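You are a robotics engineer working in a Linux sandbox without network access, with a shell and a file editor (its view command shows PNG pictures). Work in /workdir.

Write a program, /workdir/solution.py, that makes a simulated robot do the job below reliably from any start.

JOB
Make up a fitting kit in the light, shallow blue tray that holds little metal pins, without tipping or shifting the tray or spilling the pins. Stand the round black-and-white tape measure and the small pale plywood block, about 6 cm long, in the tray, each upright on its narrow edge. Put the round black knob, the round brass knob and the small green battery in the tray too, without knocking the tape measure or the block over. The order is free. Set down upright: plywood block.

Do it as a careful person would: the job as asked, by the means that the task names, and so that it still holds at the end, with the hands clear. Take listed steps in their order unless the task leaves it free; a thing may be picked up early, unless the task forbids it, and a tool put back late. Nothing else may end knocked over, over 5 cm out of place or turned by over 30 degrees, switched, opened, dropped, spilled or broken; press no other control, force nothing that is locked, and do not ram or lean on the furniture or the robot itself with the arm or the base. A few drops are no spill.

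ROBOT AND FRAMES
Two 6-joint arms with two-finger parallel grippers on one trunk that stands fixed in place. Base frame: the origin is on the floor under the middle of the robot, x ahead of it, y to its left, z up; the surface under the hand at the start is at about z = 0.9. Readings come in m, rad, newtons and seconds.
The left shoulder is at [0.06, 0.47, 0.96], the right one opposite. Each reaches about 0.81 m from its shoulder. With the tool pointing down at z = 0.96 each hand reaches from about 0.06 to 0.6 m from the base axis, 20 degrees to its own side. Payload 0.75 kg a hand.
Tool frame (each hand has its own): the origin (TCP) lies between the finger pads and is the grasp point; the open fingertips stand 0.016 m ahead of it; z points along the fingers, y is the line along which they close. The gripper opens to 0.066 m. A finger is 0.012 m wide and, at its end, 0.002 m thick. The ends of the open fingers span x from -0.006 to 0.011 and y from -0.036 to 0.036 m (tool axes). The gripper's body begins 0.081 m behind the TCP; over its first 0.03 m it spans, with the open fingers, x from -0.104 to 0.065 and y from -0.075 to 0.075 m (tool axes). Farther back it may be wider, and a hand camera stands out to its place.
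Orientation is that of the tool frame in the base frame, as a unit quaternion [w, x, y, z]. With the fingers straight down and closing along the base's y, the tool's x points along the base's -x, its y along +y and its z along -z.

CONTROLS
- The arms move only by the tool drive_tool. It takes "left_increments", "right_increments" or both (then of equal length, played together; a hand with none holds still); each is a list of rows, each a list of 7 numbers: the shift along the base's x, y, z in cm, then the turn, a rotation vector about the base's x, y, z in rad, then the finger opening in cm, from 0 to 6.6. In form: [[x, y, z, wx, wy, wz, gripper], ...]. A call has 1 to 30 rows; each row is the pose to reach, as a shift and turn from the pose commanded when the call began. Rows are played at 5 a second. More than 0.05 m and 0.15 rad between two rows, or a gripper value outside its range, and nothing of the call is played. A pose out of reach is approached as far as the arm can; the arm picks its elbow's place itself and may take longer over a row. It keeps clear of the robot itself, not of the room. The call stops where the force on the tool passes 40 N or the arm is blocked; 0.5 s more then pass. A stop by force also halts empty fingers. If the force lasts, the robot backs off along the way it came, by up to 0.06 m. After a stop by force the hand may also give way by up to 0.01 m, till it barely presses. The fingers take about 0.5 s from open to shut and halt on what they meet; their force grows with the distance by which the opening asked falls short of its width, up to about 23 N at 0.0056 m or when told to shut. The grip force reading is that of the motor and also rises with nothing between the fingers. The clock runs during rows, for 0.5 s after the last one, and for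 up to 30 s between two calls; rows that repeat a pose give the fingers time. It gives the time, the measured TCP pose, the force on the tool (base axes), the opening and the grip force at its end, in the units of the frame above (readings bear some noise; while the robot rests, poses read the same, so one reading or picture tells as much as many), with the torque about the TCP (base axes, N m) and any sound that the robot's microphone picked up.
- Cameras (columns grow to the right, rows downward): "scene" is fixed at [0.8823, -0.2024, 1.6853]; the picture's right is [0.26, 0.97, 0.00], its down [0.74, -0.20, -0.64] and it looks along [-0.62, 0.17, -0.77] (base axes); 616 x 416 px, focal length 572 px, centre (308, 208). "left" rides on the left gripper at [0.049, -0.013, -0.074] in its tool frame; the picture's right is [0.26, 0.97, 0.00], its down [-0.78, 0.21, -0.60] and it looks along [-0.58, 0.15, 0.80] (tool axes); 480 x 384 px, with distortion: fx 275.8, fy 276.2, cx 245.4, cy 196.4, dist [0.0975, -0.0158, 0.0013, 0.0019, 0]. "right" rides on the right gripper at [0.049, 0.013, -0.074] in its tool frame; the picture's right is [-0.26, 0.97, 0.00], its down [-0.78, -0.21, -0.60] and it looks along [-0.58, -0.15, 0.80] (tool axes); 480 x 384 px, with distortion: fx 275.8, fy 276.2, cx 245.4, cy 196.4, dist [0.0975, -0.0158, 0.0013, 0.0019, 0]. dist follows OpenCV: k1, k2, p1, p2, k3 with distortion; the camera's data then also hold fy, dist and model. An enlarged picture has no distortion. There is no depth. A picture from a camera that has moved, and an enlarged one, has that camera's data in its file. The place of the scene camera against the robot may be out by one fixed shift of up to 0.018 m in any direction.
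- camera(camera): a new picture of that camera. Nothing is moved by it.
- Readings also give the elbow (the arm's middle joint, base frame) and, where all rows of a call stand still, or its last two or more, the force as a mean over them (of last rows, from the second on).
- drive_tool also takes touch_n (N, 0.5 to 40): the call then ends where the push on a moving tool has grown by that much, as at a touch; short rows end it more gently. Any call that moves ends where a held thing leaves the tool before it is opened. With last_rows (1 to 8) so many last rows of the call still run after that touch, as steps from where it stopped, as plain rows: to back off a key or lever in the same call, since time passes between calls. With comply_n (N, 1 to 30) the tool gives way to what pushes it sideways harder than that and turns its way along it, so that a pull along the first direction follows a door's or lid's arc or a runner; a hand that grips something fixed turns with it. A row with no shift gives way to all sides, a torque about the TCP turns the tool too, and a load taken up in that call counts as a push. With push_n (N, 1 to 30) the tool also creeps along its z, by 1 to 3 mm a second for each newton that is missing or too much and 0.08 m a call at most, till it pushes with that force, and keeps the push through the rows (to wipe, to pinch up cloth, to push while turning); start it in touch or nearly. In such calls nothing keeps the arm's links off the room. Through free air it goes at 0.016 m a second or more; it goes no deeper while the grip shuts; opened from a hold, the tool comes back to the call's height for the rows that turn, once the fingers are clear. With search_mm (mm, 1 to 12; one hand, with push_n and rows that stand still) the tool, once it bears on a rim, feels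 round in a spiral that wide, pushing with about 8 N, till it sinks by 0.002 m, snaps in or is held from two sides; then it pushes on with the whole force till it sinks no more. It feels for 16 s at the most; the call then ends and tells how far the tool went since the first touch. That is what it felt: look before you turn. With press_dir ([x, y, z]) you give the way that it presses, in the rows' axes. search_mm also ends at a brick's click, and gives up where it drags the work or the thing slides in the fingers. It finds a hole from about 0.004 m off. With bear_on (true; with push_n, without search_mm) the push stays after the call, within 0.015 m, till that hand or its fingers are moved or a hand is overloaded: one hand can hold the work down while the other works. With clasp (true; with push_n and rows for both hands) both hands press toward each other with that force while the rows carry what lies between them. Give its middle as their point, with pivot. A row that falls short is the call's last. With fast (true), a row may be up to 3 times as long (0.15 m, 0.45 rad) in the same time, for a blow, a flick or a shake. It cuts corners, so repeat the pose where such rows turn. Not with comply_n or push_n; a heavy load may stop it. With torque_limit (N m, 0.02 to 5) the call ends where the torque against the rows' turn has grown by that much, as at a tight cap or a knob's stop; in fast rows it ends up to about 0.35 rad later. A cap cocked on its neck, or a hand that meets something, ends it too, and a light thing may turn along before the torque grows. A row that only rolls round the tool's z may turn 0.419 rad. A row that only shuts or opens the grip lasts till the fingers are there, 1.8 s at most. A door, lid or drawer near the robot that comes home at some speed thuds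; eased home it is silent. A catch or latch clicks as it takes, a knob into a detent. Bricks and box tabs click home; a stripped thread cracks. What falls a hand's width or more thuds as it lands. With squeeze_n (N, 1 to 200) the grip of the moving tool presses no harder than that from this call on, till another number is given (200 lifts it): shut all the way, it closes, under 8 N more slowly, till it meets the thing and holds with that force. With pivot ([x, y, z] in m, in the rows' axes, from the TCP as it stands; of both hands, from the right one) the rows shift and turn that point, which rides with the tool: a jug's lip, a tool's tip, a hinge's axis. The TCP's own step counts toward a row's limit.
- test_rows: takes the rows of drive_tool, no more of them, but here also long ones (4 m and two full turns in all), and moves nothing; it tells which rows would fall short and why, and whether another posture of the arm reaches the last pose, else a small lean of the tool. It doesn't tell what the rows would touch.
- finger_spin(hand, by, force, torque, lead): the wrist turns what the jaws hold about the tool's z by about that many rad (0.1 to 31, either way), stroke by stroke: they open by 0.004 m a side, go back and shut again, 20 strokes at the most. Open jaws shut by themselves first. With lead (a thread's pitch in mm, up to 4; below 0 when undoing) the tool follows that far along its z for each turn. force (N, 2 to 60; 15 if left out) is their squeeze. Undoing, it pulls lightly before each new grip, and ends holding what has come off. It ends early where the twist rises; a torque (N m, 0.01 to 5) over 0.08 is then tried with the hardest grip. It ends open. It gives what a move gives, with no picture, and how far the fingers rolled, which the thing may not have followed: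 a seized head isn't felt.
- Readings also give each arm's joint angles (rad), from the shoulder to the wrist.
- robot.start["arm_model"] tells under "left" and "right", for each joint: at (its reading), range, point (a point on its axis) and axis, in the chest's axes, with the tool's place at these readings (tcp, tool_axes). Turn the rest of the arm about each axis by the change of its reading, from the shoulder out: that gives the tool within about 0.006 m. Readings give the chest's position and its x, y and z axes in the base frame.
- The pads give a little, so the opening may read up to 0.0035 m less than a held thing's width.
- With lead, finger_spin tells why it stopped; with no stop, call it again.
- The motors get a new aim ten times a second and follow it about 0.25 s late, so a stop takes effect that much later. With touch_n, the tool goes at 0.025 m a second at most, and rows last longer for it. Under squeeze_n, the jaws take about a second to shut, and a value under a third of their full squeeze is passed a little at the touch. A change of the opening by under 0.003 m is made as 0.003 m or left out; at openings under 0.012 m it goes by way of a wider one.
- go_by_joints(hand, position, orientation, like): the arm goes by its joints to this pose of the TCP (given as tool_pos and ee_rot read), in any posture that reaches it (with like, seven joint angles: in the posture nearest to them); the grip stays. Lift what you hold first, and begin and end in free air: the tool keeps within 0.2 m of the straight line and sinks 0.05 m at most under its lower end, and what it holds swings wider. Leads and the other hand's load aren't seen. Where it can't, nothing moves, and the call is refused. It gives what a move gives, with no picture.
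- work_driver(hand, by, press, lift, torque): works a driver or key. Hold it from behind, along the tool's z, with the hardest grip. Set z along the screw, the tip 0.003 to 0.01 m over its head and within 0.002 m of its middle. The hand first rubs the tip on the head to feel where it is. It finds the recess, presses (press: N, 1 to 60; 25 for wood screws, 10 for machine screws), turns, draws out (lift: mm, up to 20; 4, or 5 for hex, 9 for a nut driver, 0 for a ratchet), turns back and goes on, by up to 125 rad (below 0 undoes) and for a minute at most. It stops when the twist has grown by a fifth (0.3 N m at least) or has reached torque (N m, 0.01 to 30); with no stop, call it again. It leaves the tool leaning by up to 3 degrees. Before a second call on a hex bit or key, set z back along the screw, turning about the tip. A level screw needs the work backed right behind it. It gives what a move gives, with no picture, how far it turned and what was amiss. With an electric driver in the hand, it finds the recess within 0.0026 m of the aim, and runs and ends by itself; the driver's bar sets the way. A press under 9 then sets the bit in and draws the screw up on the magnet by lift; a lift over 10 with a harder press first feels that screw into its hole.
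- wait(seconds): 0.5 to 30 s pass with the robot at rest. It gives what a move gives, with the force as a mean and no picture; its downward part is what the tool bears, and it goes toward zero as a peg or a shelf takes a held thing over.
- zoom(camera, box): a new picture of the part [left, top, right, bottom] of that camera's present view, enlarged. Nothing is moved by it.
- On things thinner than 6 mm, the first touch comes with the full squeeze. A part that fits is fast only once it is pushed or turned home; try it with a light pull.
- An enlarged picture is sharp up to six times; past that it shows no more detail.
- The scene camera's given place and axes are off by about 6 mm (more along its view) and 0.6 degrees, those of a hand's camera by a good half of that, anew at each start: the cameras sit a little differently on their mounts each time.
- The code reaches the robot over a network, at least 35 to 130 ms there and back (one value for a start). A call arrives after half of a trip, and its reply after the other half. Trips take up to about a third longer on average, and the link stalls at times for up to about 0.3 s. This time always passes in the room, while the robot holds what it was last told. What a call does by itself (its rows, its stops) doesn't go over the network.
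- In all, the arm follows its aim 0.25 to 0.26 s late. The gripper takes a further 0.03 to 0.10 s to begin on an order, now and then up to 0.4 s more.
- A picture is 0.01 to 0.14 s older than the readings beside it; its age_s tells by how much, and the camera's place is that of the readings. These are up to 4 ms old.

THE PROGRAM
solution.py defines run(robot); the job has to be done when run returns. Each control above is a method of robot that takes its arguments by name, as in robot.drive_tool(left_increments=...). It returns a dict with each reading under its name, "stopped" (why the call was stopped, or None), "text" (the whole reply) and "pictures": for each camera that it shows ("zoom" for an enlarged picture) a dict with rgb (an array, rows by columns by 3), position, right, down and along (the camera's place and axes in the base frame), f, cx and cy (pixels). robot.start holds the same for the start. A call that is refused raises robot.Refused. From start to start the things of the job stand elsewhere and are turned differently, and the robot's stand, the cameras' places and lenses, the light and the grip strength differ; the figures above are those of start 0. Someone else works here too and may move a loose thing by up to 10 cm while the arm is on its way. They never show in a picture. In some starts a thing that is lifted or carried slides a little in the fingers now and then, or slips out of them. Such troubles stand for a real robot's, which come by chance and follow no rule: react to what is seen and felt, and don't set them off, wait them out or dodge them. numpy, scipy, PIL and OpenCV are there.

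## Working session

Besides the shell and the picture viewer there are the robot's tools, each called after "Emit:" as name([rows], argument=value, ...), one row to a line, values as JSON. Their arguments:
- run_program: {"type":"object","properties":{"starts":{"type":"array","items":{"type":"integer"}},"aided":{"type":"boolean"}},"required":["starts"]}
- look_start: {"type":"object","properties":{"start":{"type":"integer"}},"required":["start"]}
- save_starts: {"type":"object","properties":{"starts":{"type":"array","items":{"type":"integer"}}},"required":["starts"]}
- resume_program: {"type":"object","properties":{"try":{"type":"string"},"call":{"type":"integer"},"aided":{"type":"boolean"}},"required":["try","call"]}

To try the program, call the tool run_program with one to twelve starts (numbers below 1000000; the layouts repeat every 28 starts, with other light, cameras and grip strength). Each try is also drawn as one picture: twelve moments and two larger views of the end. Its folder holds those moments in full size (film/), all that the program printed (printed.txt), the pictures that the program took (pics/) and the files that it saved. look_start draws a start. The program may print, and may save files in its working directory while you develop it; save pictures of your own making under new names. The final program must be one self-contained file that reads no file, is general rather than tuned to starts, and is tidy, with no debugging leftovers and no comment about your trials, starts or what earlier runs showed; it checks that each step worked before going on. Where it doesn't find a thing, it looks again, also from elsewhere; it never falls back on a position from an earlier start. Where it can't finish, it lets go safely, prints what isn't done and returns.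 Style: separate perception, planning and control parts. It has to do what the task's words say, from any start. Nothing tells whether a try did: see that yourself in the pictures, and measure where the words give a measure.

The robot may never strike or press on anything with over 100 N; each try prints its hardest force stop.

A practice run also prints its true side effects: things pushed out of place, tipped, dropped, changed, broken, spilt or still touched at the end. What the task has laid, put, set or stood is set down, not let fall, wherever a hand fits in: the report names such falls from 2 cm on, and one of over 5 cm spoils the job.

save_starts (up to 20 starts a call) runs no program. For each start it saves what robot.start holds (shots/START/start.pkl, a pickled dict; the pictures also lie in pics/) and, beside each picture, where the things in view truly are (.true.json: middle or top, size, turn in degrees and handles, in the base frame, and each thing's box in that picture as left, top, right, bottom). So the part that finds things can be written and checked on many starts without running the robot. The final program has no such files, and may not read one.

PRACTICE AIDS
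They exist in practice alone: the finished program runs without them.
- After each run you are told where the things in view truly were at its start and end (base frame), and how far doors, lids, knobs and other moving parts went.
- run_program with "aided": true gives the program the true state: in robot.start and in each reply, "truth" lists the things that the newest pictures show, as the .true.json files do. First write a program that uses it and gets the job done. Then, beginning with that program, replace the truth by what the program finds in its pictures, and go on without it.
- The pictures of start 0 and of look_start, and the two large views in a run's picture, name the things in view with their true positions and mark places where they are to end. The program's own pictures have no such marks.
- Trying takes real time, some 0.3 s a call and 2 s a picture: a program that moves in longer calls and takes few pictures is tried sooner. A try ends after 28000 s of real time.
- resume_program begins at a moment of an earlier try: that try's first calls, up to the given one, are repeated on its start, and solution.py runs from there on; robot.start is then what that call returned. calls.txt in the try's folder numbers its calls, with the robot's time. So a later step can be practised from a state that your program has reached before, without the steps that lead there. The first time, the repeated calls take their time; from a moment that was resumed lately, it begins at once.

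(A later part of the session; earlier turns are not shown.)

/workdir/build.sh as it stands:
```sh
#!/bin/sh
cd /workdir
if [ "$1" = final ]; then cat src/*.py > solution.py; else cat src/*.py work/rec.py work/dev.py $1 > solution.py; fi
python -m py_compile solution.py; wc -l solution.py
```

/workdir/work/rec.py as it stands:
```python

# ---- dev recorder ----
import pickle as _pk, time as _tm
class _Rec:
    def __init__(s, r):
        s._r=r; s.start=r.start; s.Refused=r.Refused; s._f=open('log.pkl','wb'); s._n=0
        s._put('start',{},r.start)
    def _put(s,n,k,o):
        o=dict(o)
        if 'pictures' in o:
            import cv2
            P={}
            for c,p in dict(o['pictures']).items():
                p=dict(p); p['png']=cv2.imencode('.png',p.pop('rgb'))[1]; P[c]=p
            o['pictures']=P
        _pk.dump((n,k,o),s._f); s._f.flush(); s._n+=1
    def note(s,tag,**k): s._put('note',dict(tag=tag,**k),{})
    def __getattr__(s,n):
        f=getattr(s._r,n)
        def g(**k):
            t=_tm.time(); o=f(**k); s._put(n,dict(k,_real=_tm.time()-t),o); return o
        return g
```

Emit:
run_program(starts=[117,119,120,122,123,140,141,142,143,144,146,152], aided=false)

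```text
start 117: the program ran to its end; ended at 473 s after 330 calls; force stops 0; side effects: none; picture: runs/012_start117/film.png
truly, at the start (base frame, m): tape measure middle [0.514, -0.19, 0.933], turned -125.0 degrees; hardware tray top [0.39, 0.019, 0.903], turned 56.0 degrees; plywood sample middle [0.526, 0.169, 0.925], turned -84.0 degrees; fresh battery middle [0.523, 0.281, 0.908], turned -142.0 degrees; hardware tray middle [0.39, 0.019, 0.917], turned 58.0 degrees; black knob middle [0.442, -0.207, 0.916], turned -17.0 degrees; cabinet knob middle [0.466, -0.275, 0.916], turned -72.0 degrees; shelf pin middle [0.384, -0.067, 0.906], turned 33.0 degrees; shelf pin middle [0.36, -0.051, 0.906], turned 55.0 degrees; shelf pin middle [0.337, -0.036, 0.906], turned 54.0 degrees; shelf pin middle [0.357, -0.007, 0.906], turned 53.0 degrees; shelf pin middle [0.419, 0.034, 0.906], turned 81.0 degrees; shelf pin middle [0.399, 0.006, 0.906], turned 82.0 degrees; shelf pin middle [0.438, 0.063, 0.906], turned 57.0 degrees; shelf pin middle [0.403, -0.038, 0.906], turned 51.0 degrees; shelf pin middle [0.38, -0.023, 0.906], turned 30.0 degrees
truly, at the end (base frame, m): tape measure middle [0.4, 0.075, 0.937], turned -133.0 degrees; plywood sample middle [0.37, 0.019, 0.929], turned -142.0 degrees; fresh battery middle [0.426, 0.023, 0.917], turned 143.0 degrees; hardware tray middle [0.391, 0.02, 0.917], turned 58.0 degrees; black knob middle [0.33, -0.006, 0.92], turned -51.0 degrees; cabinet knob middle [0.384, -0.04, 0.92], turned 164.0 degrees; face frame rail middle [0.51, -0.675, 0.909], turned -90.0 degrees; face frame rail middle [0.51, -0.75, 0.909], turned -90.0 degrees; wood screw middle [0.647, -0.46, 0.927], slid to 0.0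 (shut 0.0, open 0.014)
truly, parts that move: wood screw slides from 0 (shut) to 14 (open) mm: 0 at the start, 0 to 0 on the way, 0 at the end
The kit is complete.

start 119: the program ran to its end; ended at 573 s after 396 calls; force stops 0; side effects: none; picture: runs/012_start119/film.png
truly, at the start (base frame, m): tape measure middle [0.361, -0.232, 0.933], turned -26.0 degrees; hardware tray top [0.529, -0.073, 0.903], turned -166.0 degrees; plywood sample middle [0.368, 0.006, 0.925], turned 8.0 degrees; fresh battery middle [0.466, 0.278, 0.908], turned 11.0 degrees; hardware tray middle [0.529, -0.073, 0.917], turned -164.0 degrees; black knob middle [0.362, -0.42, 0.916], turned 70.0 degrees; cabinet knob middle [0.4, -0.493, 0.916], turned 161.0 degrees; shelf pin middle [0.457, -0.046, 0.906], turned -138.0 degrees; shelf pin middle [0.464, -0.074, 0.906], turned -164.0 degrees; shelf pin middle [0.491, -0.038, 0.906], turned -148.0 degrees; shelf pin middle [0.497, -0.065, 0.906], turned -140.0 degrees; shelf pin middle [0.524, -0.03, 0.906], turned -150.0 degrees; shelf pin middle [0.531, -0.057, 0.906], turned -140.0 degrees; shelf pin middle [0.558, -0.022, 0.906], turned -171.0 degrees; wood screw middle [0.593, -0.37, 0.927], slid to 0.0 (shut 0.0, open 0.014); shelf pin middle [0.564, -0.049, 0.906], turned 168.0 degrees
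truly, at the end (base frame, m): tape measure middle [0.494, -0.113, 0.937], turned -170.0 degrees; plywood sample middle [0.565, -0.095, 0.929], turned -87.0 degrees; fresh battery middle [0.462, -0.073, 0.917], turned -163.0 degrees; hardware tray middle [0.529, -0.073, 0.917], turned -164.0 degrees; black knob middle [0.509, -0.065, 0.917], turned 122.0 degrees; cabinet knob middle [0.576, -0.032, 0.92], turned -177.0 degrees; small drawer front middle [0.4, 0.59, 0.909], turned 180.0 degrees; face frame rail middle [0.46, -0.825, 0.909], turned -90.0 degrees; wood screw middle [0.597, -0.61, 0.927], slid to 0.0 (shut 0.0, open 0.014); wood screw middle [0.595, -0.49, 0.927], slid to 0.0 (shut 0.0, open 0.014); drawer side middle [0.595, -0.49, 0.913], turned 91.0 degrees; face frame rail middle [0.46, -0.9, 0.909], turned -90.0 degrees; wood screw middle [0.593, -0.37, 0.927], slid to 0.0 (shut 0.0, open 0.014)
truly, parts that move: wood screw slides from 0 (shut) to 14 (open) mm: 0 at the start, 0 to 0 on the way, 0 at the end; digital caliper jaw slides from 0 (shut) to 130 (open) mm: 28 at the start, 28 to 28 on the way, 28 at the end
The kit is complete.

start 120: the program ran to its end; ended at 574 s after 351 calls; force stops 0; side effects: none; picture: runs/012_start120/film.png
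truly, at the start (base frame, m): tape measure middle [0.374, -0.231, 0.933], turned -165.0 degrees; hardware tray top [0.495, 0.028, 0.903], turned 5.0 degrees; plywood sample middle [0.432, 0.355, 0.925], turned 103.0 degrees; fresh battery middle [0.409, 0.29, 0.908], turned 168.0 degrees; hardware tray middle [0.495, 0.028, 0.917], turned 7.0 degrees; black knob middle [0.334, 0.046, 0.916], turned 161.0 degrees; cabinet knob middle [0.495, -0.259, 0.916], turned -50.0 degrees; shelf pin middle [0.424, -0.022, 0.906], turned -17.0 degrees; shelf pin middle [0.422, 0.006, 0.906], turned 5.0 degrees; shelf pin middle [0.419, 0.034, 0.906], turned 3.0 degrees; shelf pin middle [0.459, -0.018, 0.906], turned 1.0 degrees; shelf pin middle [0.456, 0.009, 0.906], turned -20.0 degrees; shelf pin middle [0.454, 0.037, 0.906], turned 2.0 degrees; shelf pin middle [0.493, -0.015, 0.906], turned 21.0 degrees; shelf pin middle [0.491, 0.013, 0.906], turned 31.0 degrees; shelf pin middle [0.528, -0.012, 0.906], turned 23.0 degrees
truly, at the end (base frame, m): tape measure middle [0.542, 0.056, 0.937], turned -156.0 degrees; hardware tray top [0.496, 0.027, 0.903], turned 5.0 degrees; plywood sample middle [0.435, 0.053, 0.929], turned 97.0 degrees; fresh battery middle [0.455, 0.001, 0.917], turned 124.0 degrees; hardware tray middle [0.496, 0.027, 0.917], turned 7.0 degrees; black knob middle [0.548, 0.002, 0.92], turned 132.0 degrees; cabinet knob middle [0.484, 0.036, 0.92], turned -12.0 degrees; face frame rail middle [0.46, -0.625, 0.909], turned -90.0 degrees; face frame rail middle [0.46, -0.7, 0.909], turned -90.0 degrees; small drawer front middle [0.4, 0.79, 0.909], turned 180.0 degrees; bored cabinet door middle [0.64, 0.4, 0.909], turned -90.0 degrees
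truly, parts that move: wood screw slides from 0 (shut) to 14 (open) mm: 0 at the start, 0 to 0 on the way, 0 at the end
The kit is complete.

start 122: the program ran to its end; ended at 919 s after 642 calls; force stops 0; side effects: none; picture: runs/012_start122/film.png
truly, at the start (base frame, m): tape measure middle [0.443, -0.215, 0.933], turned 37.0 degrees; hardware tray top [0.429, 0.011, 0.903], turned 167.0 degrees; plywood sample middle [0.442, 0.174, 0.925], turned 118.0 degrees; fresh battery middle [0.327, 0.282, 0.908], turned -117.0 degrees; hardware tray middle [0.429, 0.011, 0.917], turned 169.0 degrees; black knob middle [0.325, -0.239, 0.916], turned 125.0 degrees; cabinet knob middle [0.445, -0.431, 0.916], turned -169.0 degrees; shelf pin middle [0.377, 0.067, 0.906], turned -165.0 degrees; shelf pin middle [0.371, 0.04, 0.906], turned 168.0 degrees; shelf pin middle [0.411, 0.059, 0.906], turned -175.0 degrees; shelf pin middle [0.404, 0.032, 0.906], turned -168.0 degrees; shelf pin middle [0.444, 0.052, 0.906], turned -177.0 degrees; shelf pin middle [0.438, 0.024, 0.906], turned -167.0 degrees; shelf pin middle [0.478, 0.044, 0.906], turned 162.0 degrees; shelf pin middle [0.472, 0.016, 0.906], turned 141.0 degrees; shelf pin middle [0.465, -0.011, 0.906], turned 164.0 degrees
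truly, at the end (base frame, m): tape measure middle [0.381, -0.002, 0.937], turned -1.0 degrees; hardware tray top [0.431, 0.013, 0.903], turned 167.0 degrees; plywood sample middle [0.47, -0.034, 0.929], turned 73.0 degrees; fresh battery middle [0.38, 0.038, 0.917], turned -2.0 degrees; hardware tray middle [0.431, 0.013, 0.917], turned 169.0 degrees; black knob middle [0.443, 0.009, 0.92], turned 140.0 degrees; cabinet knob middle [0.495, 0.024, 0.917], turned 117.0 degrees; face frame rail middle [0.46, -0.725, 0.909], turned -90.0 degrees; face frame rail middle [0.46, -0.8, 0.909], turned -90.0 degrees; wood screw middle [0.597, -0.51, 0.927], slid to 0.0 (shut 0.0, open 0.014); wood screw middle [0.595, -0.39, 0.927], slid to 0.0 (shut 0.0, open 0.014); drawer side middle [0.595, -0.39, 0.913], turned 91.0 degrees
truly, parts that move: wood screw slides from 0 (shut) to 14 (open) mm: 0 at the start, 0 to 0 on the way, 0 at the end
Setback: the plywood block is no longer where it was.
Setback: the plywood block is no longer where it was.
Setback: the plywood block is no longer where it was.
Setback: the plywood block is no longer where it was.
Setback: the plywood block is no longer where it was.
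Setback: the plywood block is no longer where it was.
Setback: the plywood block is no longer where it was.
Setback: the plywood block is no longer where it was.
Setback: the plywood block is no longer where it was.
Setback: the brass knob is no longer where it was.
Setback: the plywood block is no longer where it was.
Setback: the plywood block is no longer where it was.
The kit is complete.

start 123: the program ran to its end; ended at 831 s after 461 calls; force stops 0; side effects: black knob on the floor; picture: runs/012_start123/film.png
truly, at the start (base frame, m): tape measure middle [0.517, -0.113, 0.933], turned 91.0 degrees; hardware tray top [0.39, 0.01, 0.903], turned -91.0 degrees; plywood sample middle [0.397, 0.204, 0.925], turned 98.0 degrees; fresh battery middle [0.498, 0.366, 0.908], turned -123.0 degrees; hardware tray middle [0.39, 0.01, 0.917], turned -89.0 degrees; black knob middle [0.277, -0.115, 0.916], turned -32.0 degrees; cabinet knob middle [0.403, -0.372, 0.916], turned -153.0 degrees; shelf pin middle [0.349, 0.086, 0.906], turned -114.0 degrees; shelf pin middle [0.377, 0.085, 0.906], turned -92.0 degrees; shelf pin middle [0.346, -0.052, 0.906], turned -63.0 degrees; shelf pin middle [0.374, -0.053, 0.906], turned -90.0 degrees; shelf pin middle [0.348, 0.051, 0.906], turned -96.0 degrees; shelf pin middle [0.405, 0.084, 0.906], turned -93.0 degrees; shelf pin middle [0.376, 0.051, 0.906], turned -117.0 degrees; shelf pin middle [0.346, -0.018, 0.906], turned -73.0 degrees; shelf pin middle [0.374, -0.018, 0.906], turned -66.0 degrees
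truly, at the end (base frame, m): tape measure middle [0.412, -0.036, 0.937], turned 90.0 degrees; hardware tray top [0.39, 0.01, 0.903], turned -91.0 degrees; plywood sample middle [0.426, 0.066, 0.929], turned -180.0 degrees; fresh battery middle [0.372, 0.07, 0.917], turned -89.0 degrees; hardware tray middle [0.39, 0.01, 0.917], turned -89.0 degrees; cabinet knob middle [0.394, 0.025, 0.92], turned -104.0 degrees; face frame rail middle [0.46, -0.675, 0.909], turned -90.0 degrees; face frame rail middle [0.46, -0.75, 0.909], turned -90.0 degrees; wood screw middle [0.597, -0.46, 0.927], slid to 0.0 (shut 0.0, open 0.014); wood screw middle [0.595, -0.34, 0.927], slid to 0.0 (shut 0.0, open 0.014)
truly, parts that move: wood screw slides from 0 (shut) to 14 (open) mm: 0 at the start, 0 to 0 on the way, 0 at the end; digital caliper jaw slides from 0 (shut) to 130 (open) mm: 28 at the start, 28 to 28 on the way, 28 at the end; pocket hole jig clamp turns from 0 (shut) to 80 (open) degrees: 80 at the start, 80 to 80 on the way, 80 at the end
Setback: the black knob is no longer where it was.
Setback: the black knob slipped out of the fingers.
Not done: black knob.

start 140: the program ran to its end; ended at 477 s after 343 calls; force stops 0; side effects: none; picture: runs/012_start140/film.png
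truly, at the start (base frame, m): tape measure middle [0.443, -0.253, 0.933], turned 163.0 degrees; hardware tray top [0.456, 0.005, 0.903], turned -153.0 degrees; plywood sample middle [0.384, 0.183, 0.925], turned -168.0 degrees; fresh battery middle [0.423, 0.283, 0.908], turned -116.0 degrees; hardware tray middle [0.456, 0.005, 0.917], turned -151.0 degrees; black knob middle [0.317, -0.15, 0.916], turned 166.0 degrees; cabinet knob middle [0.464, -0.326, 0.916], turned 20.0 degrees; shelf pin middle [0.38, 0.014, 0.906], turned -125.0 degrees; shelf pin middle [0.411, 0.03, 0.906], turned -135.0 degrees; shelf pin middle [0.393, -0.01, 0.906], turned -151.0 degrees; shelf pin middle [0.442, 0.046, 0.906], turned -137.0 degrees; shelf pin middle [0.424, 0.005, 0.906], turned -127.0 degrees; shelf pin middle [0.454, 0.021, 0.906], turned -127.0 degrees; shelf pin middle [0.472, 0.062, 0.906], turned -157.0 degrees; shelf pin middle [0.485, 0.037, 0.906], turned -179.0 degrees; shelf pin middle [0.503, 0.077, 0.906], turned -175.0 degrees
truly, at the end (base frame, m): tape measure middle [0.428, -0.037, 0.937], turned -150.0 degrees; hardware tray top [0.458, 0.006, 0.903], turned -153.0 degrees; plywood sample middle [0.482, -0.01, 0.929], turned -128.0 degrees; fresh battery middle [0.493, 0.044, 0.917], turned -61.0 degrees; hardware tray middle [0.458, 0.006, 0.917], turned -151.0 degrees; black knob middle [0.525, 0.004, 0.92], turned -168.0 degrees; cabinet knob middle [0.402, 0.013, 0.92], turned -9.0 degrees; small drawer front middle [0.4, 0.69, 0.909], turned 180.0 degrees; face frame rail middle [0.46, -0.725, 0.909], turned -90.0 degrees; face frame rail middle [0.46, -0.8, 0.909], turned -90.0 degrees; wood screw middle [0.597, -0.51, 0.927], slid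 to 0.0 (shut 0.0, open 0.014); oak block middle [0.62, 0.69, 0.932], turned -180.0 degrees; drawer side middle [0.595, -0.39, 0.913], turned 91.0 degrees
truly, parts that move: wood screw slides from 0 (shut) to 14 (open) mm: 0 at the start, 0 to 0 on the way, 0 at the end
The kit is complete.

start 141: the program ran to its end; ended at 626 s after 443 calls; force stops 1, the hardest at 40 N; side effects: none; picture: runs/012_start141/film.png
truly, at the start (base frame, m): tape measure middle [0.456, -0.129, 0.933], turned 137.0 degrees; hardware tray top [0.435, 0.091, 0.903], turned 37.0 degrees; plywood sample middle [0.479, 0.25, 0.925], turned 94.0 degrees; fresh battery middle [0.408, 0.314, 0.908], turned 81.0 degrees; hardware tray middle [0.435, 0.091, 0.917], turned 39.0 degrees; black knob middle [0.433, -0.227, 0.916], turned 36.0 degrees; cabinet knob middle [0.54, -0.331, 0.916], turned 120.0 degrees; shelf pin middle [0.367, 0.057, 0.906], turned 35.0 degrees; shelf pin middle [0.401, 0.012, 0.906], turned 15.0 degrees; shelf pin middle [0.384, 0.034, 0.906], turned 36.0 degrees; shelf pin middle [0.395, 0.077, 0.906], turned 34.0 degrees; shelf pin middle [0.412, 0.055, 0.906], turned 11.0 degrees; shelf pin middle [0.429, 0.032, 0.906], turned 32.0 degrees; shelf pin middle [0.439, 0.076, 0.906], turned 63.0 degrees; shelf pin middle [0.456, 0.053, 0.906], turned 53.0 degrees; shelf pin middle [0.467, 0.096, 0.906], turned 63.0 degrees
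truly, at the end (base frame, m): tape measure middle [0.459, 0.143, 0.937], turned -142.0 degrees; hardware tray top [0.436, 0.092, 0.903], turned 37.0 degrees; plywood sample middle [0.384, 0.098, 0.929], turned 128.0 degrees; fresh battery middle [0.484, 0.094, 0.917], turned 129.0 degrees; hardware tray middle [0.436, 0.092, 0.917], turned 39.0 degrees; black knob middle [0.395, 0.042, 0.925], turned 38.0 degrees; cabinet knob middle [0.423, 0.077, 0.92], turned 163.0 degrees; small drawer front middle [0.45, 0.74, 0.909], turned 180.0 degrees; face frame rail middle [0.51, -0.675, 0.909], turned -90.0 degrees; face frame rail middle [0.51, -0.75, 0.909], turned -90.0 degrees; oak block middle [0.67, 0.74, 0.932], turned -180.0 degrees
truly, parts that move: wood screw slides from 0 (shut) to 14 (open) mm: 0 at the start, 0 to 0 on the way, 0 at the end
Setback: the black knob is no longer where it was.
The kit is complete.

start 142: the program ran to its end; ended at 712 s after 478 calls; force stops 0; side effects: none; picture: runs/012_start142/film.png
truly, at the start (base frame, m): tape measure middle [0.563, -0.112, 0.933], turned -180.0 degrees; hardware tray top [0.524, 0.054, 0.903], turned 118.0 degrees; plywood sample middle [0.395, 0.236, 0.925], turned -46.0 degrees; fresh battery middle [0.501, 0.417, 0.908], turned -124.0 degrees; hardware tray middle [0.524, 0.054, 0.917], turned 120.0 degrees; black knob middle [0.37, -0.113, 0.916], turned -25.0 degrees; cabinet knob middle [0.32, -0.218, 0.916], turned -106.0 degrees; face frame rail middle [0.46, -0.675, 0.909], turned -90.0 degrees; face frame rail middle [0.46, -0.75, 0.909], turned -90.0 degrees; shelf pin middle [0.507, 0.117, 0.906], turned 120.0 degrees; shelf pin middle [0.523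, 0.087, 0.906], turned 144.0 degrees; shelf pin middle [0.532, 0.13, 0.906], turned 147.0 degrees; shelf pin middle [0.54, 0.056, 0.906], turned 144.0 degrees; shelf pin middle [0.548, 0.1, 0.906], turned 137.0 degrees; shelf pin middle [0.532, 0.013, 0.906], turned 115.0 degrees; shelf pin middle [0.565, 0.07, 0.906], turned 134.0 degrees
truly, at the end (base frame, m): tape measure middle [0.484, 0.078, 0.937], turned 111.0 degrees; plywood sample middle [0.514, 0.007, 0.929], turned -165.0 degrees; fresh battery middle [0.551, 0.053, 0.917], turned 178.0 degrees; hardware tray middle [0.525, 0.053, 0.917], turned 120.0 degrees; black knob middle [0.577, 0.017, 0.92], turned -11.0 degrees; cabinet knob middle [0.529, 0.111, 0.92], turned -30.0 degrees; small drawer front middle [0.4, 0.74, 0.909], turned -180.0 degrees; face frame rail middle [0.46, -0.675, 0.909], turned -90.0 degrees; face frame rail middle [0.46, -0.75, 0.909], turned -90.0 degrees; oak block middle [0.62, 0.74, 0.932], turned -180.0 degrees; wood screw middle [0.595, -0.34, 0.927], slid to 0.0 (shut 0.0, open 0.014); drawer side middle [0.595, -0.34, 0.913], turned 91.0 degrees
truly, parts that move: wood screw slides from 0 (shut) to 14 (open) mm: 0 at the start, 0 to 0 on the way, 0 at the end
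Setback: the black knob is no longer where it was.
The kit is complete.

start 143: the program ran to its end; ended at 610 s after 396 calls; force stops 1, the hardest at 40 N; side effects: none; picture: runs/012_start143/film.png
truly, at the start (base frame, m): tape measure middle [0.393, -0.128, 0.933], turned -155.0 degrees; hardware tray top [0.534, 0.054, 0.903], turned 99.0 degrees; plywood sample middle [0.383, 0.337, 0.925], turned -38.0 degrees; fresh battery middle [0.456, 0.263, 0.908], turned -16.0 degrees; hardware tray middle [0.534, 0.054, 0.917], turned 101.0 degrees; black knob middle [0.386, -0.194, 0.916], turned 94.0 degrees; cabinet knob middle [0.436, -0.332, 0.916], turned 139.0 degrees; shelf pin middle [0.532, -0.022, 0.906], turned 97.0 degrees; shelf pin middle [0.539, 0.119, 0.906], turned 100.0 degrees; shelf pin middle [0.527, 0.012, 0.906], turned 96.0 degrees; shelf pin middle [0.545, 0.085, 0.906], turned 124.0 degrees; shelf pin middle [0.55, 0.051, 0.906], turned 124.0 degrees; shelf pin middle [0.56, -0.018, 0.906], turned 98.0 degrees; shelf pin middle [0.567, 0.123, 0.906], turned 127.0 degrees; shelf pin middle [0.555, 0.016, 0.906], turned 73.0 degrees; shelf pin middle [0.572, 0.089, 0.906], turned 117.0 degrees
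truly, at the end (base frame, m): tape measure middle [0.507, 0.062, 0.937], turned -100.0 degrees; hardware tray top [0.535, 0.055, 0.903], turned 99.0 degrees; plywood sample middle [0.504, 0.111, 0.929], turned -100.0 degrees; fresh battery middle [0.563, 0.038, 0.917], turned -41.0 degrees; hardware tray middle [0.535, 0.055, 0.917], turned 101.0 degrees; black knob middle [0.557, 0.11, 0.92], turned -137.0 degrees; cabinet knob middle [0.512, 0.0, 0.92], turned 164.0 degrees; face frame rail middle [0.46, -0.625, 0.909], turned -90.0 degrees; face frame rail middle [0.46, -0.7, 0.909], turned -90.0 degrees; small drawer front middle [0.4, 0.79, 0.909], turned 180.0 degrees; wood screw middle [0.597, -0.41, 0.927], slid to 0.0 (shut 0.0, open 0.014); bored cabinet door middle [0.64, 0.4, 0.909], turned -90.0 degrees
truly, parts that move: wood screw slides from 0 (shut) to 14 (open) mm: 0 at the start, 0 to 0 on the way, 0 at the end
The kit is complete.

start 144: the program ran to its end; ended at 773 s after 540 calls; force stops 0; side effects: none; picture: runs/012_start144/film.png
truly, at the start (base frame, m): tape measure middle [0.405, -0.233, 0.933], turned 134.0 degrees; hardware tray top [0.562, 0.093, 0.903], turned 98.0 degrees; plywood sample middle [0.436, 0.289, 0.925], turned 18.0 degrees; fresh battery middle [0.383, 0.422, 0.908], turned 154.0 degrees; hardware tray middle [0.562, 0.093, 0.917], turned 100.0 degrees; black knob middle [0.402, -0.158, 0.916], turned 179.0 degrees; cabinet knob middle [0.525, -0.084, 0.916], turned 56.0 degrees; shelf pin middle [0.568, 0.158, 0.906], turned 100.0 degrees; shelf pin middle [0.573, 0.124, 0.906], turned 124.0 degrees; shelf pin middle [0.555, 0.051, 0.906], turned 95.0 degrees; shelf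 pin middle [0.578, 0.089, 0.906], turned 124.0 degrees; shelf pin middle [0.596, 0.162, 0.906], turned 126.0 degrees; shelf pin middle [0.559, 0.017, 0.906], turned 96.0 degrees; wood screw middle [0.593, -0.17, 0.927], slid to 0.0 (shut 0.0, open 0.014); shelf pin middle [0.601, 0.127, 0.906], turned 116.0 degrees; shelf pin middle [0.582, 0.055, 0.906], turned 72.0 degrees
truly, at the end (base frame, m): tape measure middle [0.53, 0.14, 0.937], turned -91.0 degrees; hardware tray top [0.563, 0.096, 0.903], turned 96.0 degrees; plywood sample middle [0.536, 0.063, 0.929], turned -1.0 degrees; fresh battery middle [0.581, 0.093, 0.917], turned 166.0 degrees; hardware tray middle [0.563, 0.096, 0.917], turned 98.0 degrees; black knob middle [0.586, 0.149, 0.92], turned -67.0 degrees; cabinet knob middle [0.597, 0.045, 0.92], turned -43.0 degrees; face frame rail middle [0.46, -0.625, 0.909], turned -90.0 degrees; face frame rail middle [0.46, -0.7, 0.909], turned -90.0 degrees; small drawer front middle [0.4, 0.79, 0.909], turned 180.0 degrees; bored cabinet door middle [0.64, 0.4, 0.909], turned -90.0 degrees
truly, parts that move: wood screw slides from 0 (shut) to 14 (open) mm: 0 at the start, 0 to 0 on the way, 0 at the end
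Setback: the brass knob is no longer where it was.
Setback: the brass knob slipped out of the fingers.
The kit is complete.

start 146: the program ran to its end; ended at 470 s after 338 calls; force stops 0; side effects: none; picture: runs/012_start146/film.png
truly, at the start (base frame, m): tape measure middle [0.39, -0.229, 0.933], turned -106.0 degrees; hardware tray top [0.449, 0.001, 0.903], turned -5.0 degrees; plywood sample middle [0.409, 0.195, 0.925], turned 42.0 degrees; fresh battery middle [0.495, 0.344, 0.908], turned 174.0 degrees; hardware tray middle [0.449, 0.001, 0.917], turned -3.0 degrees; black knob middle [0.331, -0.129, 0.916], turned 2.0 degrees; cabinet knob middle [0.301, -0.317, 0.916], turned 73.0 degrees; shelf pin middle [0.371, -0.036, 0.906], turned -27.0 degrees; shelf pin middle [0.376, 0.02, 0.906], turned -7.0 degrees; shelf pin middle [0.405, -0.039, 0.906], turned -9.0 degrees; shelf pin middle [0.373, -0.008, 0.906], turned -5.0 degrees; shelf pin middle [0.44, -0.041, 0.906], turned 11.0 degrees; shelf pin middle [0.41, 0.017, 0.906], turned -8.0 degrees; shelf pin middle [0.408, -0.011, 0.906], turned -30.0 degrees; shelf pin middle [0.442, -0.013, 0.906], turned 21.0 degrees; shelf pin middle [0.474, -0.044, 0.906], turned 14.0 degrees
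truly, at the end (base frame, m): tape measure middle [0.499, 0.025, 0.937], turned -164.0 degrees; hardware tray top [0.449, 0.001, 0.903], turned -5.0 degrees; plywood sample middle [0.401, 0.037, 0.929], turned 86.0 degrees; fresh battery middle [0.442, -0.006, 0.917], turned 107.0 degrees; hardware tray middle [0.449, 0.001, 0.917], turned -3.0 degrees; black knob middle [0.494, -0.032, 0.92], turned 26.0 degrees; cabinet knob middle [0.394, -0.019, 0.92], turned -26.0 degrees; small drawer front middle [0.4, 0.69, 0.909], turned 180.0 degrees; face frame rail middle [0.46, -0.725, 0.909], turned -90.0 degrees; face frame rail middle [0.46, -0.8, 0.909], turned -90.0 degrees; wood screw middle [0.597, -0.51, 0.927], slid to 0.0 (shut 0.0, open 0.014); drawer side middle [0.595, -0.39, 0.913], turned 91.0 degrees
truly, parts that move: wood screw slides from 0 (shut) to 14 (open) mm: 0 at the start, 0 to 0 on the way, 0 at the end
The kit is complete.

start 152: the program ran to its end; ended at 456 s after 344 calls; force stops 0; side effects: none; picture: runs/012_start152/film.png
truly, at the start (base frame, m): tape measure middle [0.48, -0.188, 0.933], turned -100.0 degrees; hardware tray top [0.365, 0.028, 0.903], turned -171.0 degrees; plywood sample middle [0.472, 0.208, 0.925], turned 15.0 degrees; fresh battery middle [0.381, 0.369, 0.908], turned 180.0 degrees; hardware tray middle [0.365, 0.028, 0.917], turned -169.0 degrees; black knob middle [0.502, -0.092, 0.916], turned -46.0 degrees; cabinet knob middle [0.454, -0.283, 0.916], turned 50.0 degrees; shelf pin middle [0.296, 0.061, 0.906], turned -143.0 degrees; shelf pin middle [0.3, 0.033, 0.906], turned -170.0 degrees; shelf pin middle [0.33, 0.066, 0.906], turned -153.0 degrees; shelf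 pin middle [0.334, 0.039, 0.906], turned -146.0 degrees; shelf pin middle [0.364, 0.071, 0.906], turned -156.0 degrees; shelf pin middle [0.368, 0.044, 0.906], turned -146.0 degrees; shelf pin middle [0.407, 0.021, 0.906], turned -175.0 degrees; shelf pin middle [0.398, 0.076, 0.906], turned -176.0 degrees; shelf pin middle [0.403, 0.049, 0.906], turned 163.0 degrees
truly, at the end (base frame, m): tape measure middle [0.322, -0.003, 0.937], turned -170.0 degrees; hardware tray top [0.365, 0.028, 0.903], turned -171.0 degrees; plywood sample middle [0.399, -0.002, 0.929], turned 83.0 degrees; fresh battery middle [0.376, 0.051, 0.917], turned 99.0 degrees; hardware tray middle [0.365, 0.028, 0.917], turned -169.0 degrees; black knob middle [0.312, 0.052, 0.92], turned 80.0 degrees; cabinet knob middle [0.42, 0.037, 0.92], turned -2.0 degrees; small drawer front middle [0.4, 0.74, 0.909], turned 180.0 degrees; face frame rail middle [0.46, -0.675, 0.909], turned -90.0 degrees; face frame rail middle [0.46, -0.75, 0.909], turned -90.0 degrees; wood screw middle [0.595, -0.34, 0.927], slid to 0.0 (shut 0.0, open 0.014); drawer side middle [0.595, -0.34, 0.913], turned 91.0 degrees
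truly, parts that move: wood screw slides from 0 (shut) to 14 (open) mm: 0 at the start, 0 to 0 on the way, 0 at the end
The kit is complete.
```

View /workdir/runs/012_start123/film.png

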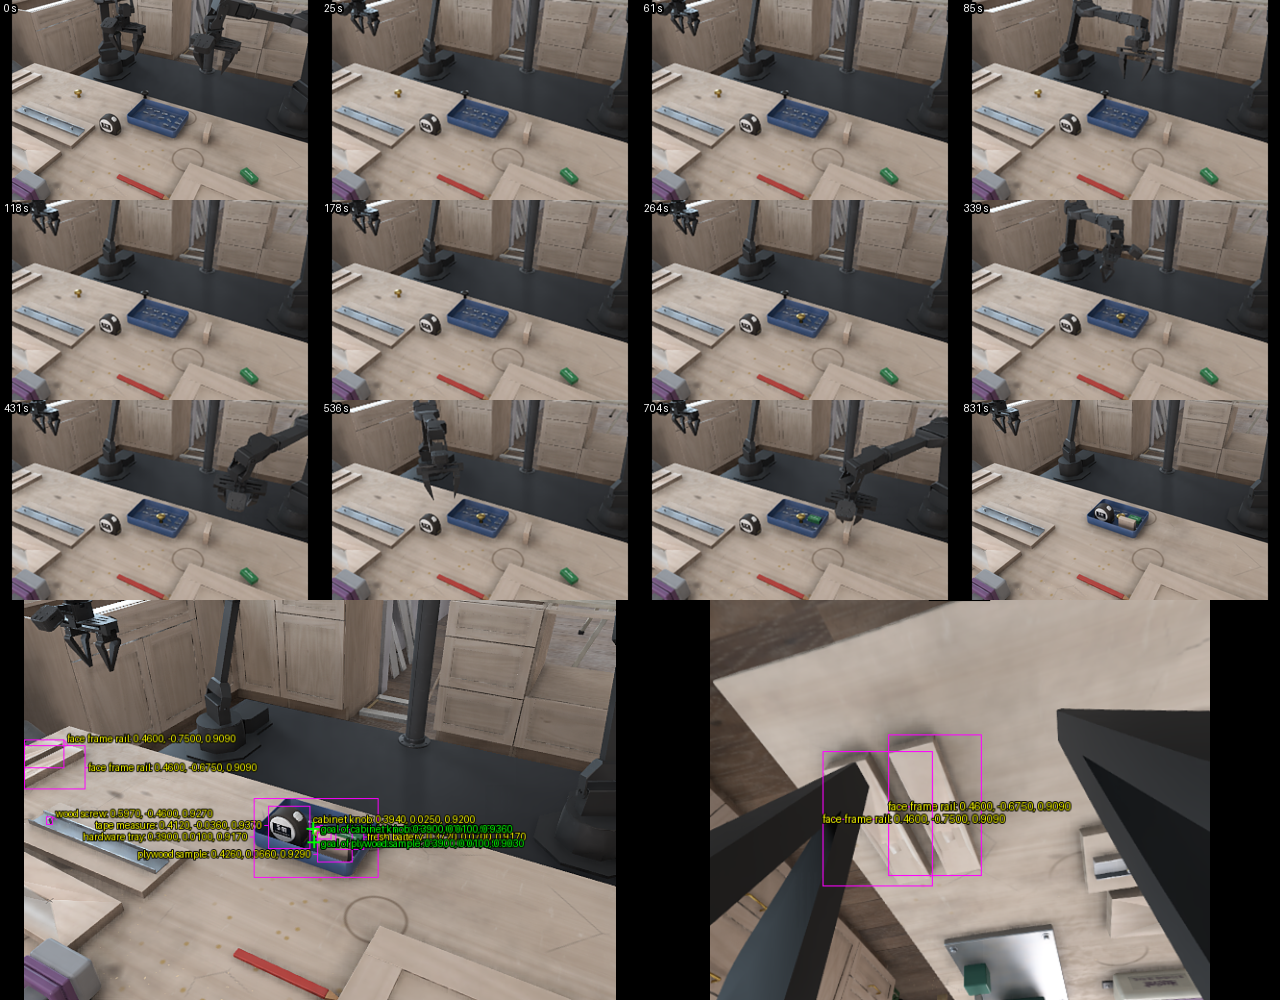

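```bash
cd /workdir && cp solution.py work/final_v1.py && ls runs/012_start123 runs/012_start123/film; ls runs/012_start123/pics | wc -l; ls runs/012_start123/pics | head -8; cut -c1-150 runs/012_start123/calls.txt | sed -n 60,150p
```

```text
runs/012_start123:
calls.txt
film
film.png
pics
printed.txt
solution.py

runs/012_start123/film:
00_0s.png
01_25s.png
02_61s.png
03_85s.png
04_118s.png
05_178s.png
06_264s.png
07_339s.png
08_431s.png
09_536s.png
10_704s.png
11_831s.png
560
000_left.json
000_left.png
000_right.json
000_right.png
000_scene.json
000_scene.png
004_zoom.json
004_zoom.png
60 95.5 s zoom
61 95.6 s zoom
62 95.7 s zoom
63 95.8 s zoom
64 95.9 s zoom
65 96.1 s zoom
66 96.2 s zoom
67 96.3 s zoom
68 96.4 s zoom
69 96.5 s zoom
70 102.6 s zoom
71 102.9 s zoom
72 103.3 s zoom
73 103.6 s zoom
74 109.3 s drive_tool
75 109.4 s camera
76 117.7 s drive_tool
77 117.8 s zoom
78 118.0 s zoom
79 118.2 s zoom
80 118.4 s zoom
81 118.5 s zoom
82 118.8 s zoom
83 119.1 s zoom
84 120.1 s zoom
85 120.5 s zoom
86 120.8 s zoom
87 121.2 s zoom
88 126.7 s drive_tool
89 126.8 s camera
90 134.7 s drive_tool
91 134.8 s zoom
92 135.1 s zoom
93 135.5 s zoom
94 168.9 s drive_tool
95 169.0 s camera
96 169.2 s zoom
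97 169.4 s zoom
98 169.6 s zoom
99 169.8 s zoom
100 170.0 s zoom
101 170.4 s zoom
102 174.0 s drive_tool
103 174.1 s zoom
104 174.3 s zoom
105 174.4 s zoom
106 174.6 s zoom
107 174.7 s zoom
108 174.9 s zoom
109 175.2 s zoom
110 176.1 s zoom
111 176.5 s zoom
112 176.8 s zoom
113 177.1 s zoom
114 177.5 s zoom
115 177.8 s zoom
116 178.2 s zoom
117 211.6 s drive_tool
118 211.7 s camera
119 211.8 s zoom
120 212.0 s zoom
121 212.2 s zoom
122 212.3 s zoom
123 212.5 s zoom
124 212.7 s zoom
125 215.5 s drive_tool
126 215.8 s camera
127 215.9 s zoom
128 217.4 s drive_tool
129 219.4 s drive_tool
130 221.7 s drive_tool
131 223.9 s drive_tool
132 225.3 s drive_tool
133 228.1 s drive_tool
134 228.2 s zoom
135 228.3 s camera
136 230.6 s drive_tool
137 235.8 s drive_tool
138 235.9 s zoom
139 236.0 s camera
140 236.2 s camera
141 236.3 s zoom
142 236.5 s zoom
143 236.7 s zoom
144 236.8 s zoom
145 237.0 s zoom
146 239.0 s drive_tool
147 241.6 s drive_tool
148 241.7 s zoom
149 241.8 s camera
150 244.0 s drive_tool
```

```bash
cd /workdir && cut -c1-150 runs/012_start123/calls.txt | sed -n 150,215p | paste - - - ; cat > work/sheet.py <<'EOF'
import sys,glob,cv2,numpy as np
run=sys.argv[1]; cols=int(sys.argv[2]); ims=[]
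for a in sys.argv[3:]:
    lo,hi=(map(int,a.split('-')) if '-' in a else (int(a),int(a)))
    for n in range(lo,hi+1):
        for f in sorted(glob.glob(f'/workdir/runs/{run}/pics/{n:03d}_*.png')):
            im=cv2.resize(cv2.imread(f),(1500//cols,1500//cols*3//4),interpolation=cv2.INTER_AREA)
            cv2.putText(im,f.split('/')[-1][:-4],(4,16),0,0.55,(0,255,255),2); ims.append(im)
while len(ims)%cols: ims.append(ims[0]*0)
cv2.imwrite('/workdir/work/p.png',np.vstack([np.hstack(ims[i:i+cols]) for i in range(0,len(ims),cols)]))
EOF
ls runs/012_start123/pics | grep png | sed -n 115,160p | paste - - - - - -
```

```text
150 244.0 s drive_tool	151 246.1 s drive_tool	152 248.1 s drive_tool
153 249.1 s drive_tool	154 250.5 s drive_tool	155 252.8 s drive_tool
156 257.4 s drive_tool	157 264.0 s drive_tool	158 265.4 s drive_tool
159 267.0 s drive_tool	160 267.1 s zoom	161 267.3 s zoom
162 267.5 s zoom	163 267.6 s zoom	164 267.8 s zoom
165 267.9 s zoom	166 268.1 s zoom	167 268.5 s zoom
168 268.8 s zoom	169 282.5 s drive_tool	170 282.6 s camera
171 282.7 s zoom	172 283.0 s zoom	173 283.2 s zoom
174 283.3 s zoom	175 283.5 s zoom	176 283.7 s zoom
177 286.5 s drive_tool	178 286.6 s camera	179 286.8 s zoom
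180 288.2 s drive_tool	181 290.2 s drive_tool	182 292.4 s drive_tool
183 294.6 s drive_tool	184 296.0 s drive_tool	185 298.8 s drive_tool
186 298.9 s zoom	187 299.0 s camera	188 301.6 s drive_tool
189 306.7 s drive_tool	190 307.7 s drive_tool	191 309.1 s drive_tool
192 311.3 s drive_tool	193 313.2 s drive_tool	194 319.8 s drive_tool
195 321.2 s drive_tool	196 323.0 s drive_tool	197 323.1 s zoom
198 323.2 s zoom	199 323.4 s zoom	200 323.6 s zoom
201 323.8 s zoom	202 323.9 s zoom	203 324.2 s zoom
204 330.6 s drive_tool	205 330.7 s camera	206 339.4 s drive_tool
207 341.2 s drive_tool	208 341.3 s camera	209 349.9 s drive_tool
210 355.7 s drive_tool	211 355.8 s camera	212 361.2 s drive_tool
213 361.3 s camera	214 369.4 s drive_tool	215 369.5 s zoom
167_zoom.png	168_zoom.png	169_zoom.png	172_zoom.png	173_right.png	186_zoom.png
187_zoom.png	188_zoom.png	189_zoom.png	190_zoom.png	191_zoom.png	192_zoom.png
193_zoom.png	194_zoom.png	197_right.png	198_zoom.png	199_zoom.png	200_zoom.png
201_zoom.png	202_zoom.png	203_zoom.png	205_right.png	206_zoom.png	214_zoom.png
215_right.png	226_zoom.png	227_zoom.png	228_zoom.png	229_zoom.png	230_zoom.png
231_zoom.png	232_zoom.png	234_right.png	238_right.png	241_left.png	244_left.png
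246_zoom.png	247_zoom.png	248_zoom.png	249_zoom.png	250_zoom.png	251_zoom.png
252_zoom.png	253_zoom.png	254_zoom.png	255_zoom.png		
```

```bash
cd /workdir && python work/sheet.py 012_start123 3 197 203 205 206 214 215
```

```text
(no output)
```

View /workdir/work/p.png

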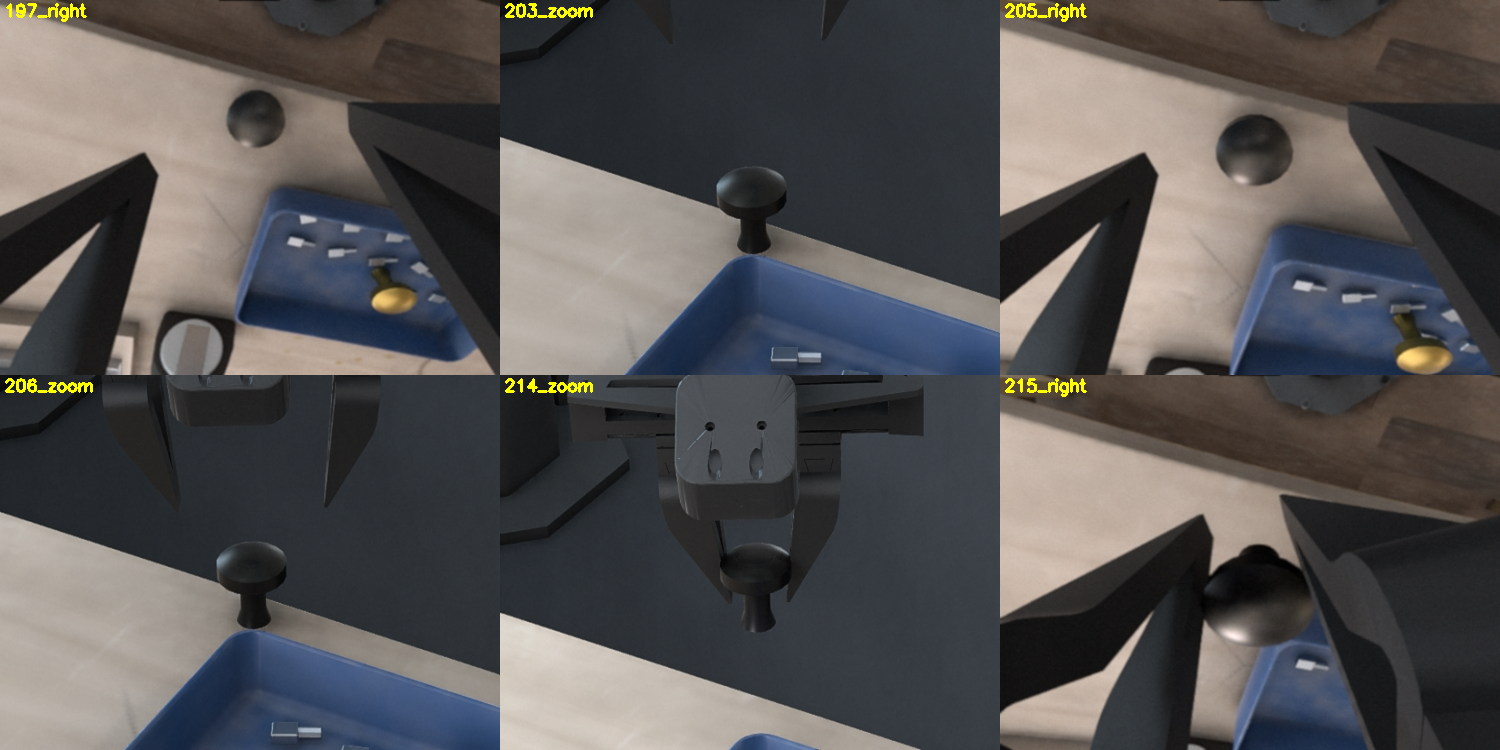

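```bash
cd /workdir && ./build.sh
```

```text
1903 solution.py
```

Emit:
run_program(starts=[122,123,144], aided=true)

```text
start 122: the program ran to its end; ended at 759 s after 580 calls; force stops 0; side effects: none; picture: runs/013_start122/film.png
truly, at the start (base frame, m): tape measure middle [0.443, -0.215, 0.933], turned 37.0 degrees; hardware tray top [0.429, 0.011, 0.903], turned 167.0 degrees; plywood sample middle [0.442, 0.174, 0.925], turned 118.0 degrees; fresh battery middle [0.327, 0.282, 0.908], turned -117.0 degrees; hardware tray middle [0.429, 0.011, 0.917], turned 169.0 degrees; black knob middle [0.325, -0.239, 0.916], turned 125.0 degrees; cabinet knob middle [0.445, -0.431, 0.916], turned -169.0 degrees; shelf pin middle [0.377, 0.067, 0.906], turned -165.0 degrees; shelf pin middle [0.371, 0.04, 0.906], turned 168.0 degrees; shelf pin middle [0.411, 0.059, 0.906], turned -175.0 degrees; shelf pin middle [0.404, 0.032, 0.906], turned -168.0 degrees; shelf pin middle [0.444, 0.052, 0.906], turned -177.0 degrees; shelf pin middle [0.438, 0.024, 0.906], turned -167.0 degrees; shelf pin middle [0.478, 0.044, 0.906], turned 162.0 degrees; shelf pin middle [0.472, 0.016, 0.906], turned 141.0 degrees; shelf pin middle [0.465, -0.011, 0.906], turned 164.0 degrees
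truly, at the end (base frame, m): tape measure middle [0.443, -0.215, 0.933], turned 37.0 degrees; hardware tray top [0.429, 0.011, 0.903], turned 167.0 degrees; plywood sample middle [0.381, -0.002, 0.929], turned 79.0 degrees; fresh battery middle [0.441, 0.033, 0.917], turned -99.0 degrees; hardware tray middle [0.429, 0.011, 0.917], turned 169.0 degrees; black knob middle [0.492, 0.027, 0.92], turned 151.0 degrees; cabinet knob middle [0.442, -0.022, 0.92], turned -90.0 degrees; face frame rail middle [0.46, -0.725, 0.909], turned -90.0 degrees; face frame rail middle [0.46, -0.8, 0.909], turned -90.0 degrees; wood screw middle [0.597, -0.51, 0.927], slid to 0.0 (shut 0.0, open 0.014); wood screw middle [0.595, -0.39, 0.927], slid to 0.0 (shut 0.0, open 0.014); drawer side middle [0.595, -0.39, 0.913], turned 91.0 degrees
truly, parts that move: wood screw slides from 0 (shut) to 14 (open) mm: 0 at the start, 0 to 0 on the way, 0 at the end
Setback: the plywood block is no longer where it was.
Setback: the plywood block is no longer where it was.
Setback: the plywood block is no longer where it was.
Setback: the plywood block is no longer where it was.
Setback: the plywood block is no longer where it was.
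Setback: the plywood block is no longer where it was.
Setback: the plywood block is no longer where it was.
Setback: the plywood block is no longer where it was.
Setback: the plywood block is no longer where it was.
Setback: the plywood block is no longer where it was.
Setback: the plywood block is no longer where it was.
Not done: tape measure.
real 1402 cpu 233

start 123: the program ran to its end; ended at 906 s after 533 calls; force stops 0; side effects: none; picture: runs/013_start123/film.png
truly, at the start (base frame, m): tape measure middle [0.517, -0.113, 0.933], turned 91.0 degrees; hardware tray top [0.39, 0.01, 0.903], turned -91.0 degrees; plywood sample middle [0.397, 0.204, 0.925], turned 98.0 degrees; fresh battery middle [0.498, 0.366, 0.908], turned -123.0 degrees; hardware tray middle [0.39, 0.01, 0.917], turned -89.0 degrees; black knob middle [0.277, -0.115, 0.916], turned -32.0 degrees; cabinet knob middle [0.403, -0.372, 0.916], turned -153.0 degrees; shelf pin middle [0.349, 0.086, 0.906], turned -114.0 degrees; shelf pin middle [0.377, 0.085, 0.906], turned -92.0 degrees; shelf pin middle [0.346, -0.052, 0.906], turned -63.0 degrees; shelf pin middle [0.374, -0.053, 0.906], turned -90.0 degrees; shelf pin middle [0.348, 0.051, 0.906], turned -96.0 degrees; shelf pin middle [0.405, 0.084, 0.906], turned -93.0 degrees; shelf pin middle [0.376, 0.051, 0.906], turned -117.0 degrees; shelf pin middle [0.346, -0.018, 0.906], turned -73.0 degrees; shelf pin middle [0.374, -0.018, 0.906], turned -66.0 degrees
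truly, at the end (base frame, m): tape measure middle [0.417, -0.04, 0.937], turned 91.0 degrees; hardware tray top [0.391, 0.011, 0.903], turned -91.0 degrees; plywood sample middle [0.426, 0.073, 0.929], turned -179.0 degrees; fresh battery middle [0.378, 0.065, 0.917], turned -91.0 degrees; hardware tray middle [0.391, 0.011, 0.917], turned -89.0 degrees; black knob middle [0.417, 0.022, 0.917], turned -69.0 degrees; cabinet knob middle [0.362, -0.039, 0.917], turned 112.0 degrees; face frame rail middle [0.46, -0.675, 0.909], turned -90.0 degrees; face frame rail middle [0.46, -0.75, 0.909], turned -90.0 degrees; wood screw middle [0.597, -0.46, 0.927], slid to 0.0 (shut 0.0, open 0.014); wood screw middle [0.595, -0.34, 0.927], slid to 0.0 (shut 0.0, open 0.014); drawer side middle [0.595, -0.34, 0.913], turned 91.0 degrees
truly, parts that move: wood screw slides from 0 (shut) to 14 (open) mm: 0 at the start, 0 to 0 on the way, 0 at the end
Setback: the brass knob is no longer where it was.
Setback: the fingers missed the black knob.
Setback: the fingers missed the black knob.
Setback: the fingers missed the black knob.
Setback: the fingers missed the black knob.
Setback: the fingers missed the black knob.
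The kit is complete.
real 1573 cpu 273

start 144: the program ran to its end; ended at 686 s after 454 calls; force stops 0; side effects: none; picture: runs/013_start144/film.png
truly, at the start (base frame, m): tape measure middle [0.405, -0.233, 0.933], turned 134.0 degrees; hardware tray top [0.562, 0.093, 0.903], turned 98.0 degrees; plywood sample middle [0.436, 0.289, 0.925], turned 18.0 degrees; fresh battery middle [0.383, 0.422, 0.908], turned 154.0 degrees; hardware tray middle [0.562, 0.093, 0.917], turned 100.0 degrees; black knob middle [0.402, -0.158, 0.916], turned 179.0 degrees; cabinet knob middle [0.525, -0.084, 0.916], turned 56.0 degrees; shelf pin middle [0.568, 0.158, 0.906], turned 100.0 degrees; shelf pin middle [0.573, 0.124, 0.906], turned 124.0 degrees; shelf pin middle [0.555, 0.051, 0.906], turned 95.0 degrees; shelf pin middle [0.578, 0.089, 0.906], turned 124.0 degrees; shelf pin middle [0.596, 0.162, 0.906], turned 126.0 degrees; shelf pin middle [0.559, 0.017, 0.906], turned 96.0 degrees; wood screw middle [0.593, -0.17, 0.927], slid to 0.0 (shut 0.0, open 0.014); shelf pin middle [0.601, 0.127, 0.906], turned 116.0 degrees; shelf pin middle [0.582, 0.055, 0.906], turned 72.0 degrees
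truly, at the end (base frame, m): tape measure middle [0.53, 0.135, 0.937], turned 100.0 degrees; hardware tray top [0.562, 0.093, 0.903], turned 98.0 degrees; plywood sample middle [0.534, 0.061, 0.929], turned 1.0 degrees; fresh battery middle [0.57, 0.15, 0.917], turned -74.0 degrees; hardware tray middle [0.562, 0.093, 0.917], turned 100.0 degrees; black knob middle [0.593, 0.045, 0.919], turned -141.0 degrees; cabinet knob middle [0.59, 0.103, 0.92], turned -171.0 degrees; face frame rail middle [0.46, -0.625, 0.909], turned -90.0 degrees; face frame rail middle [0.46, -0.7, 0.909], turned -90.0 degrees; small drawer front middle [0.4, 0.79, 0.909], turned 180.0 degrees; bored cabinet door middle [0.64, 0.4, 0.909], turned -90.0 degrees
truly, parts that move: wood screw slides from 0 (shut) to 14 (open) mm: 0 at the start, 0 to 0 on the way, 0 at the end
Setback: the black knob is no longer where it was.
The kit is complete.
real 1267 cpu 169
```

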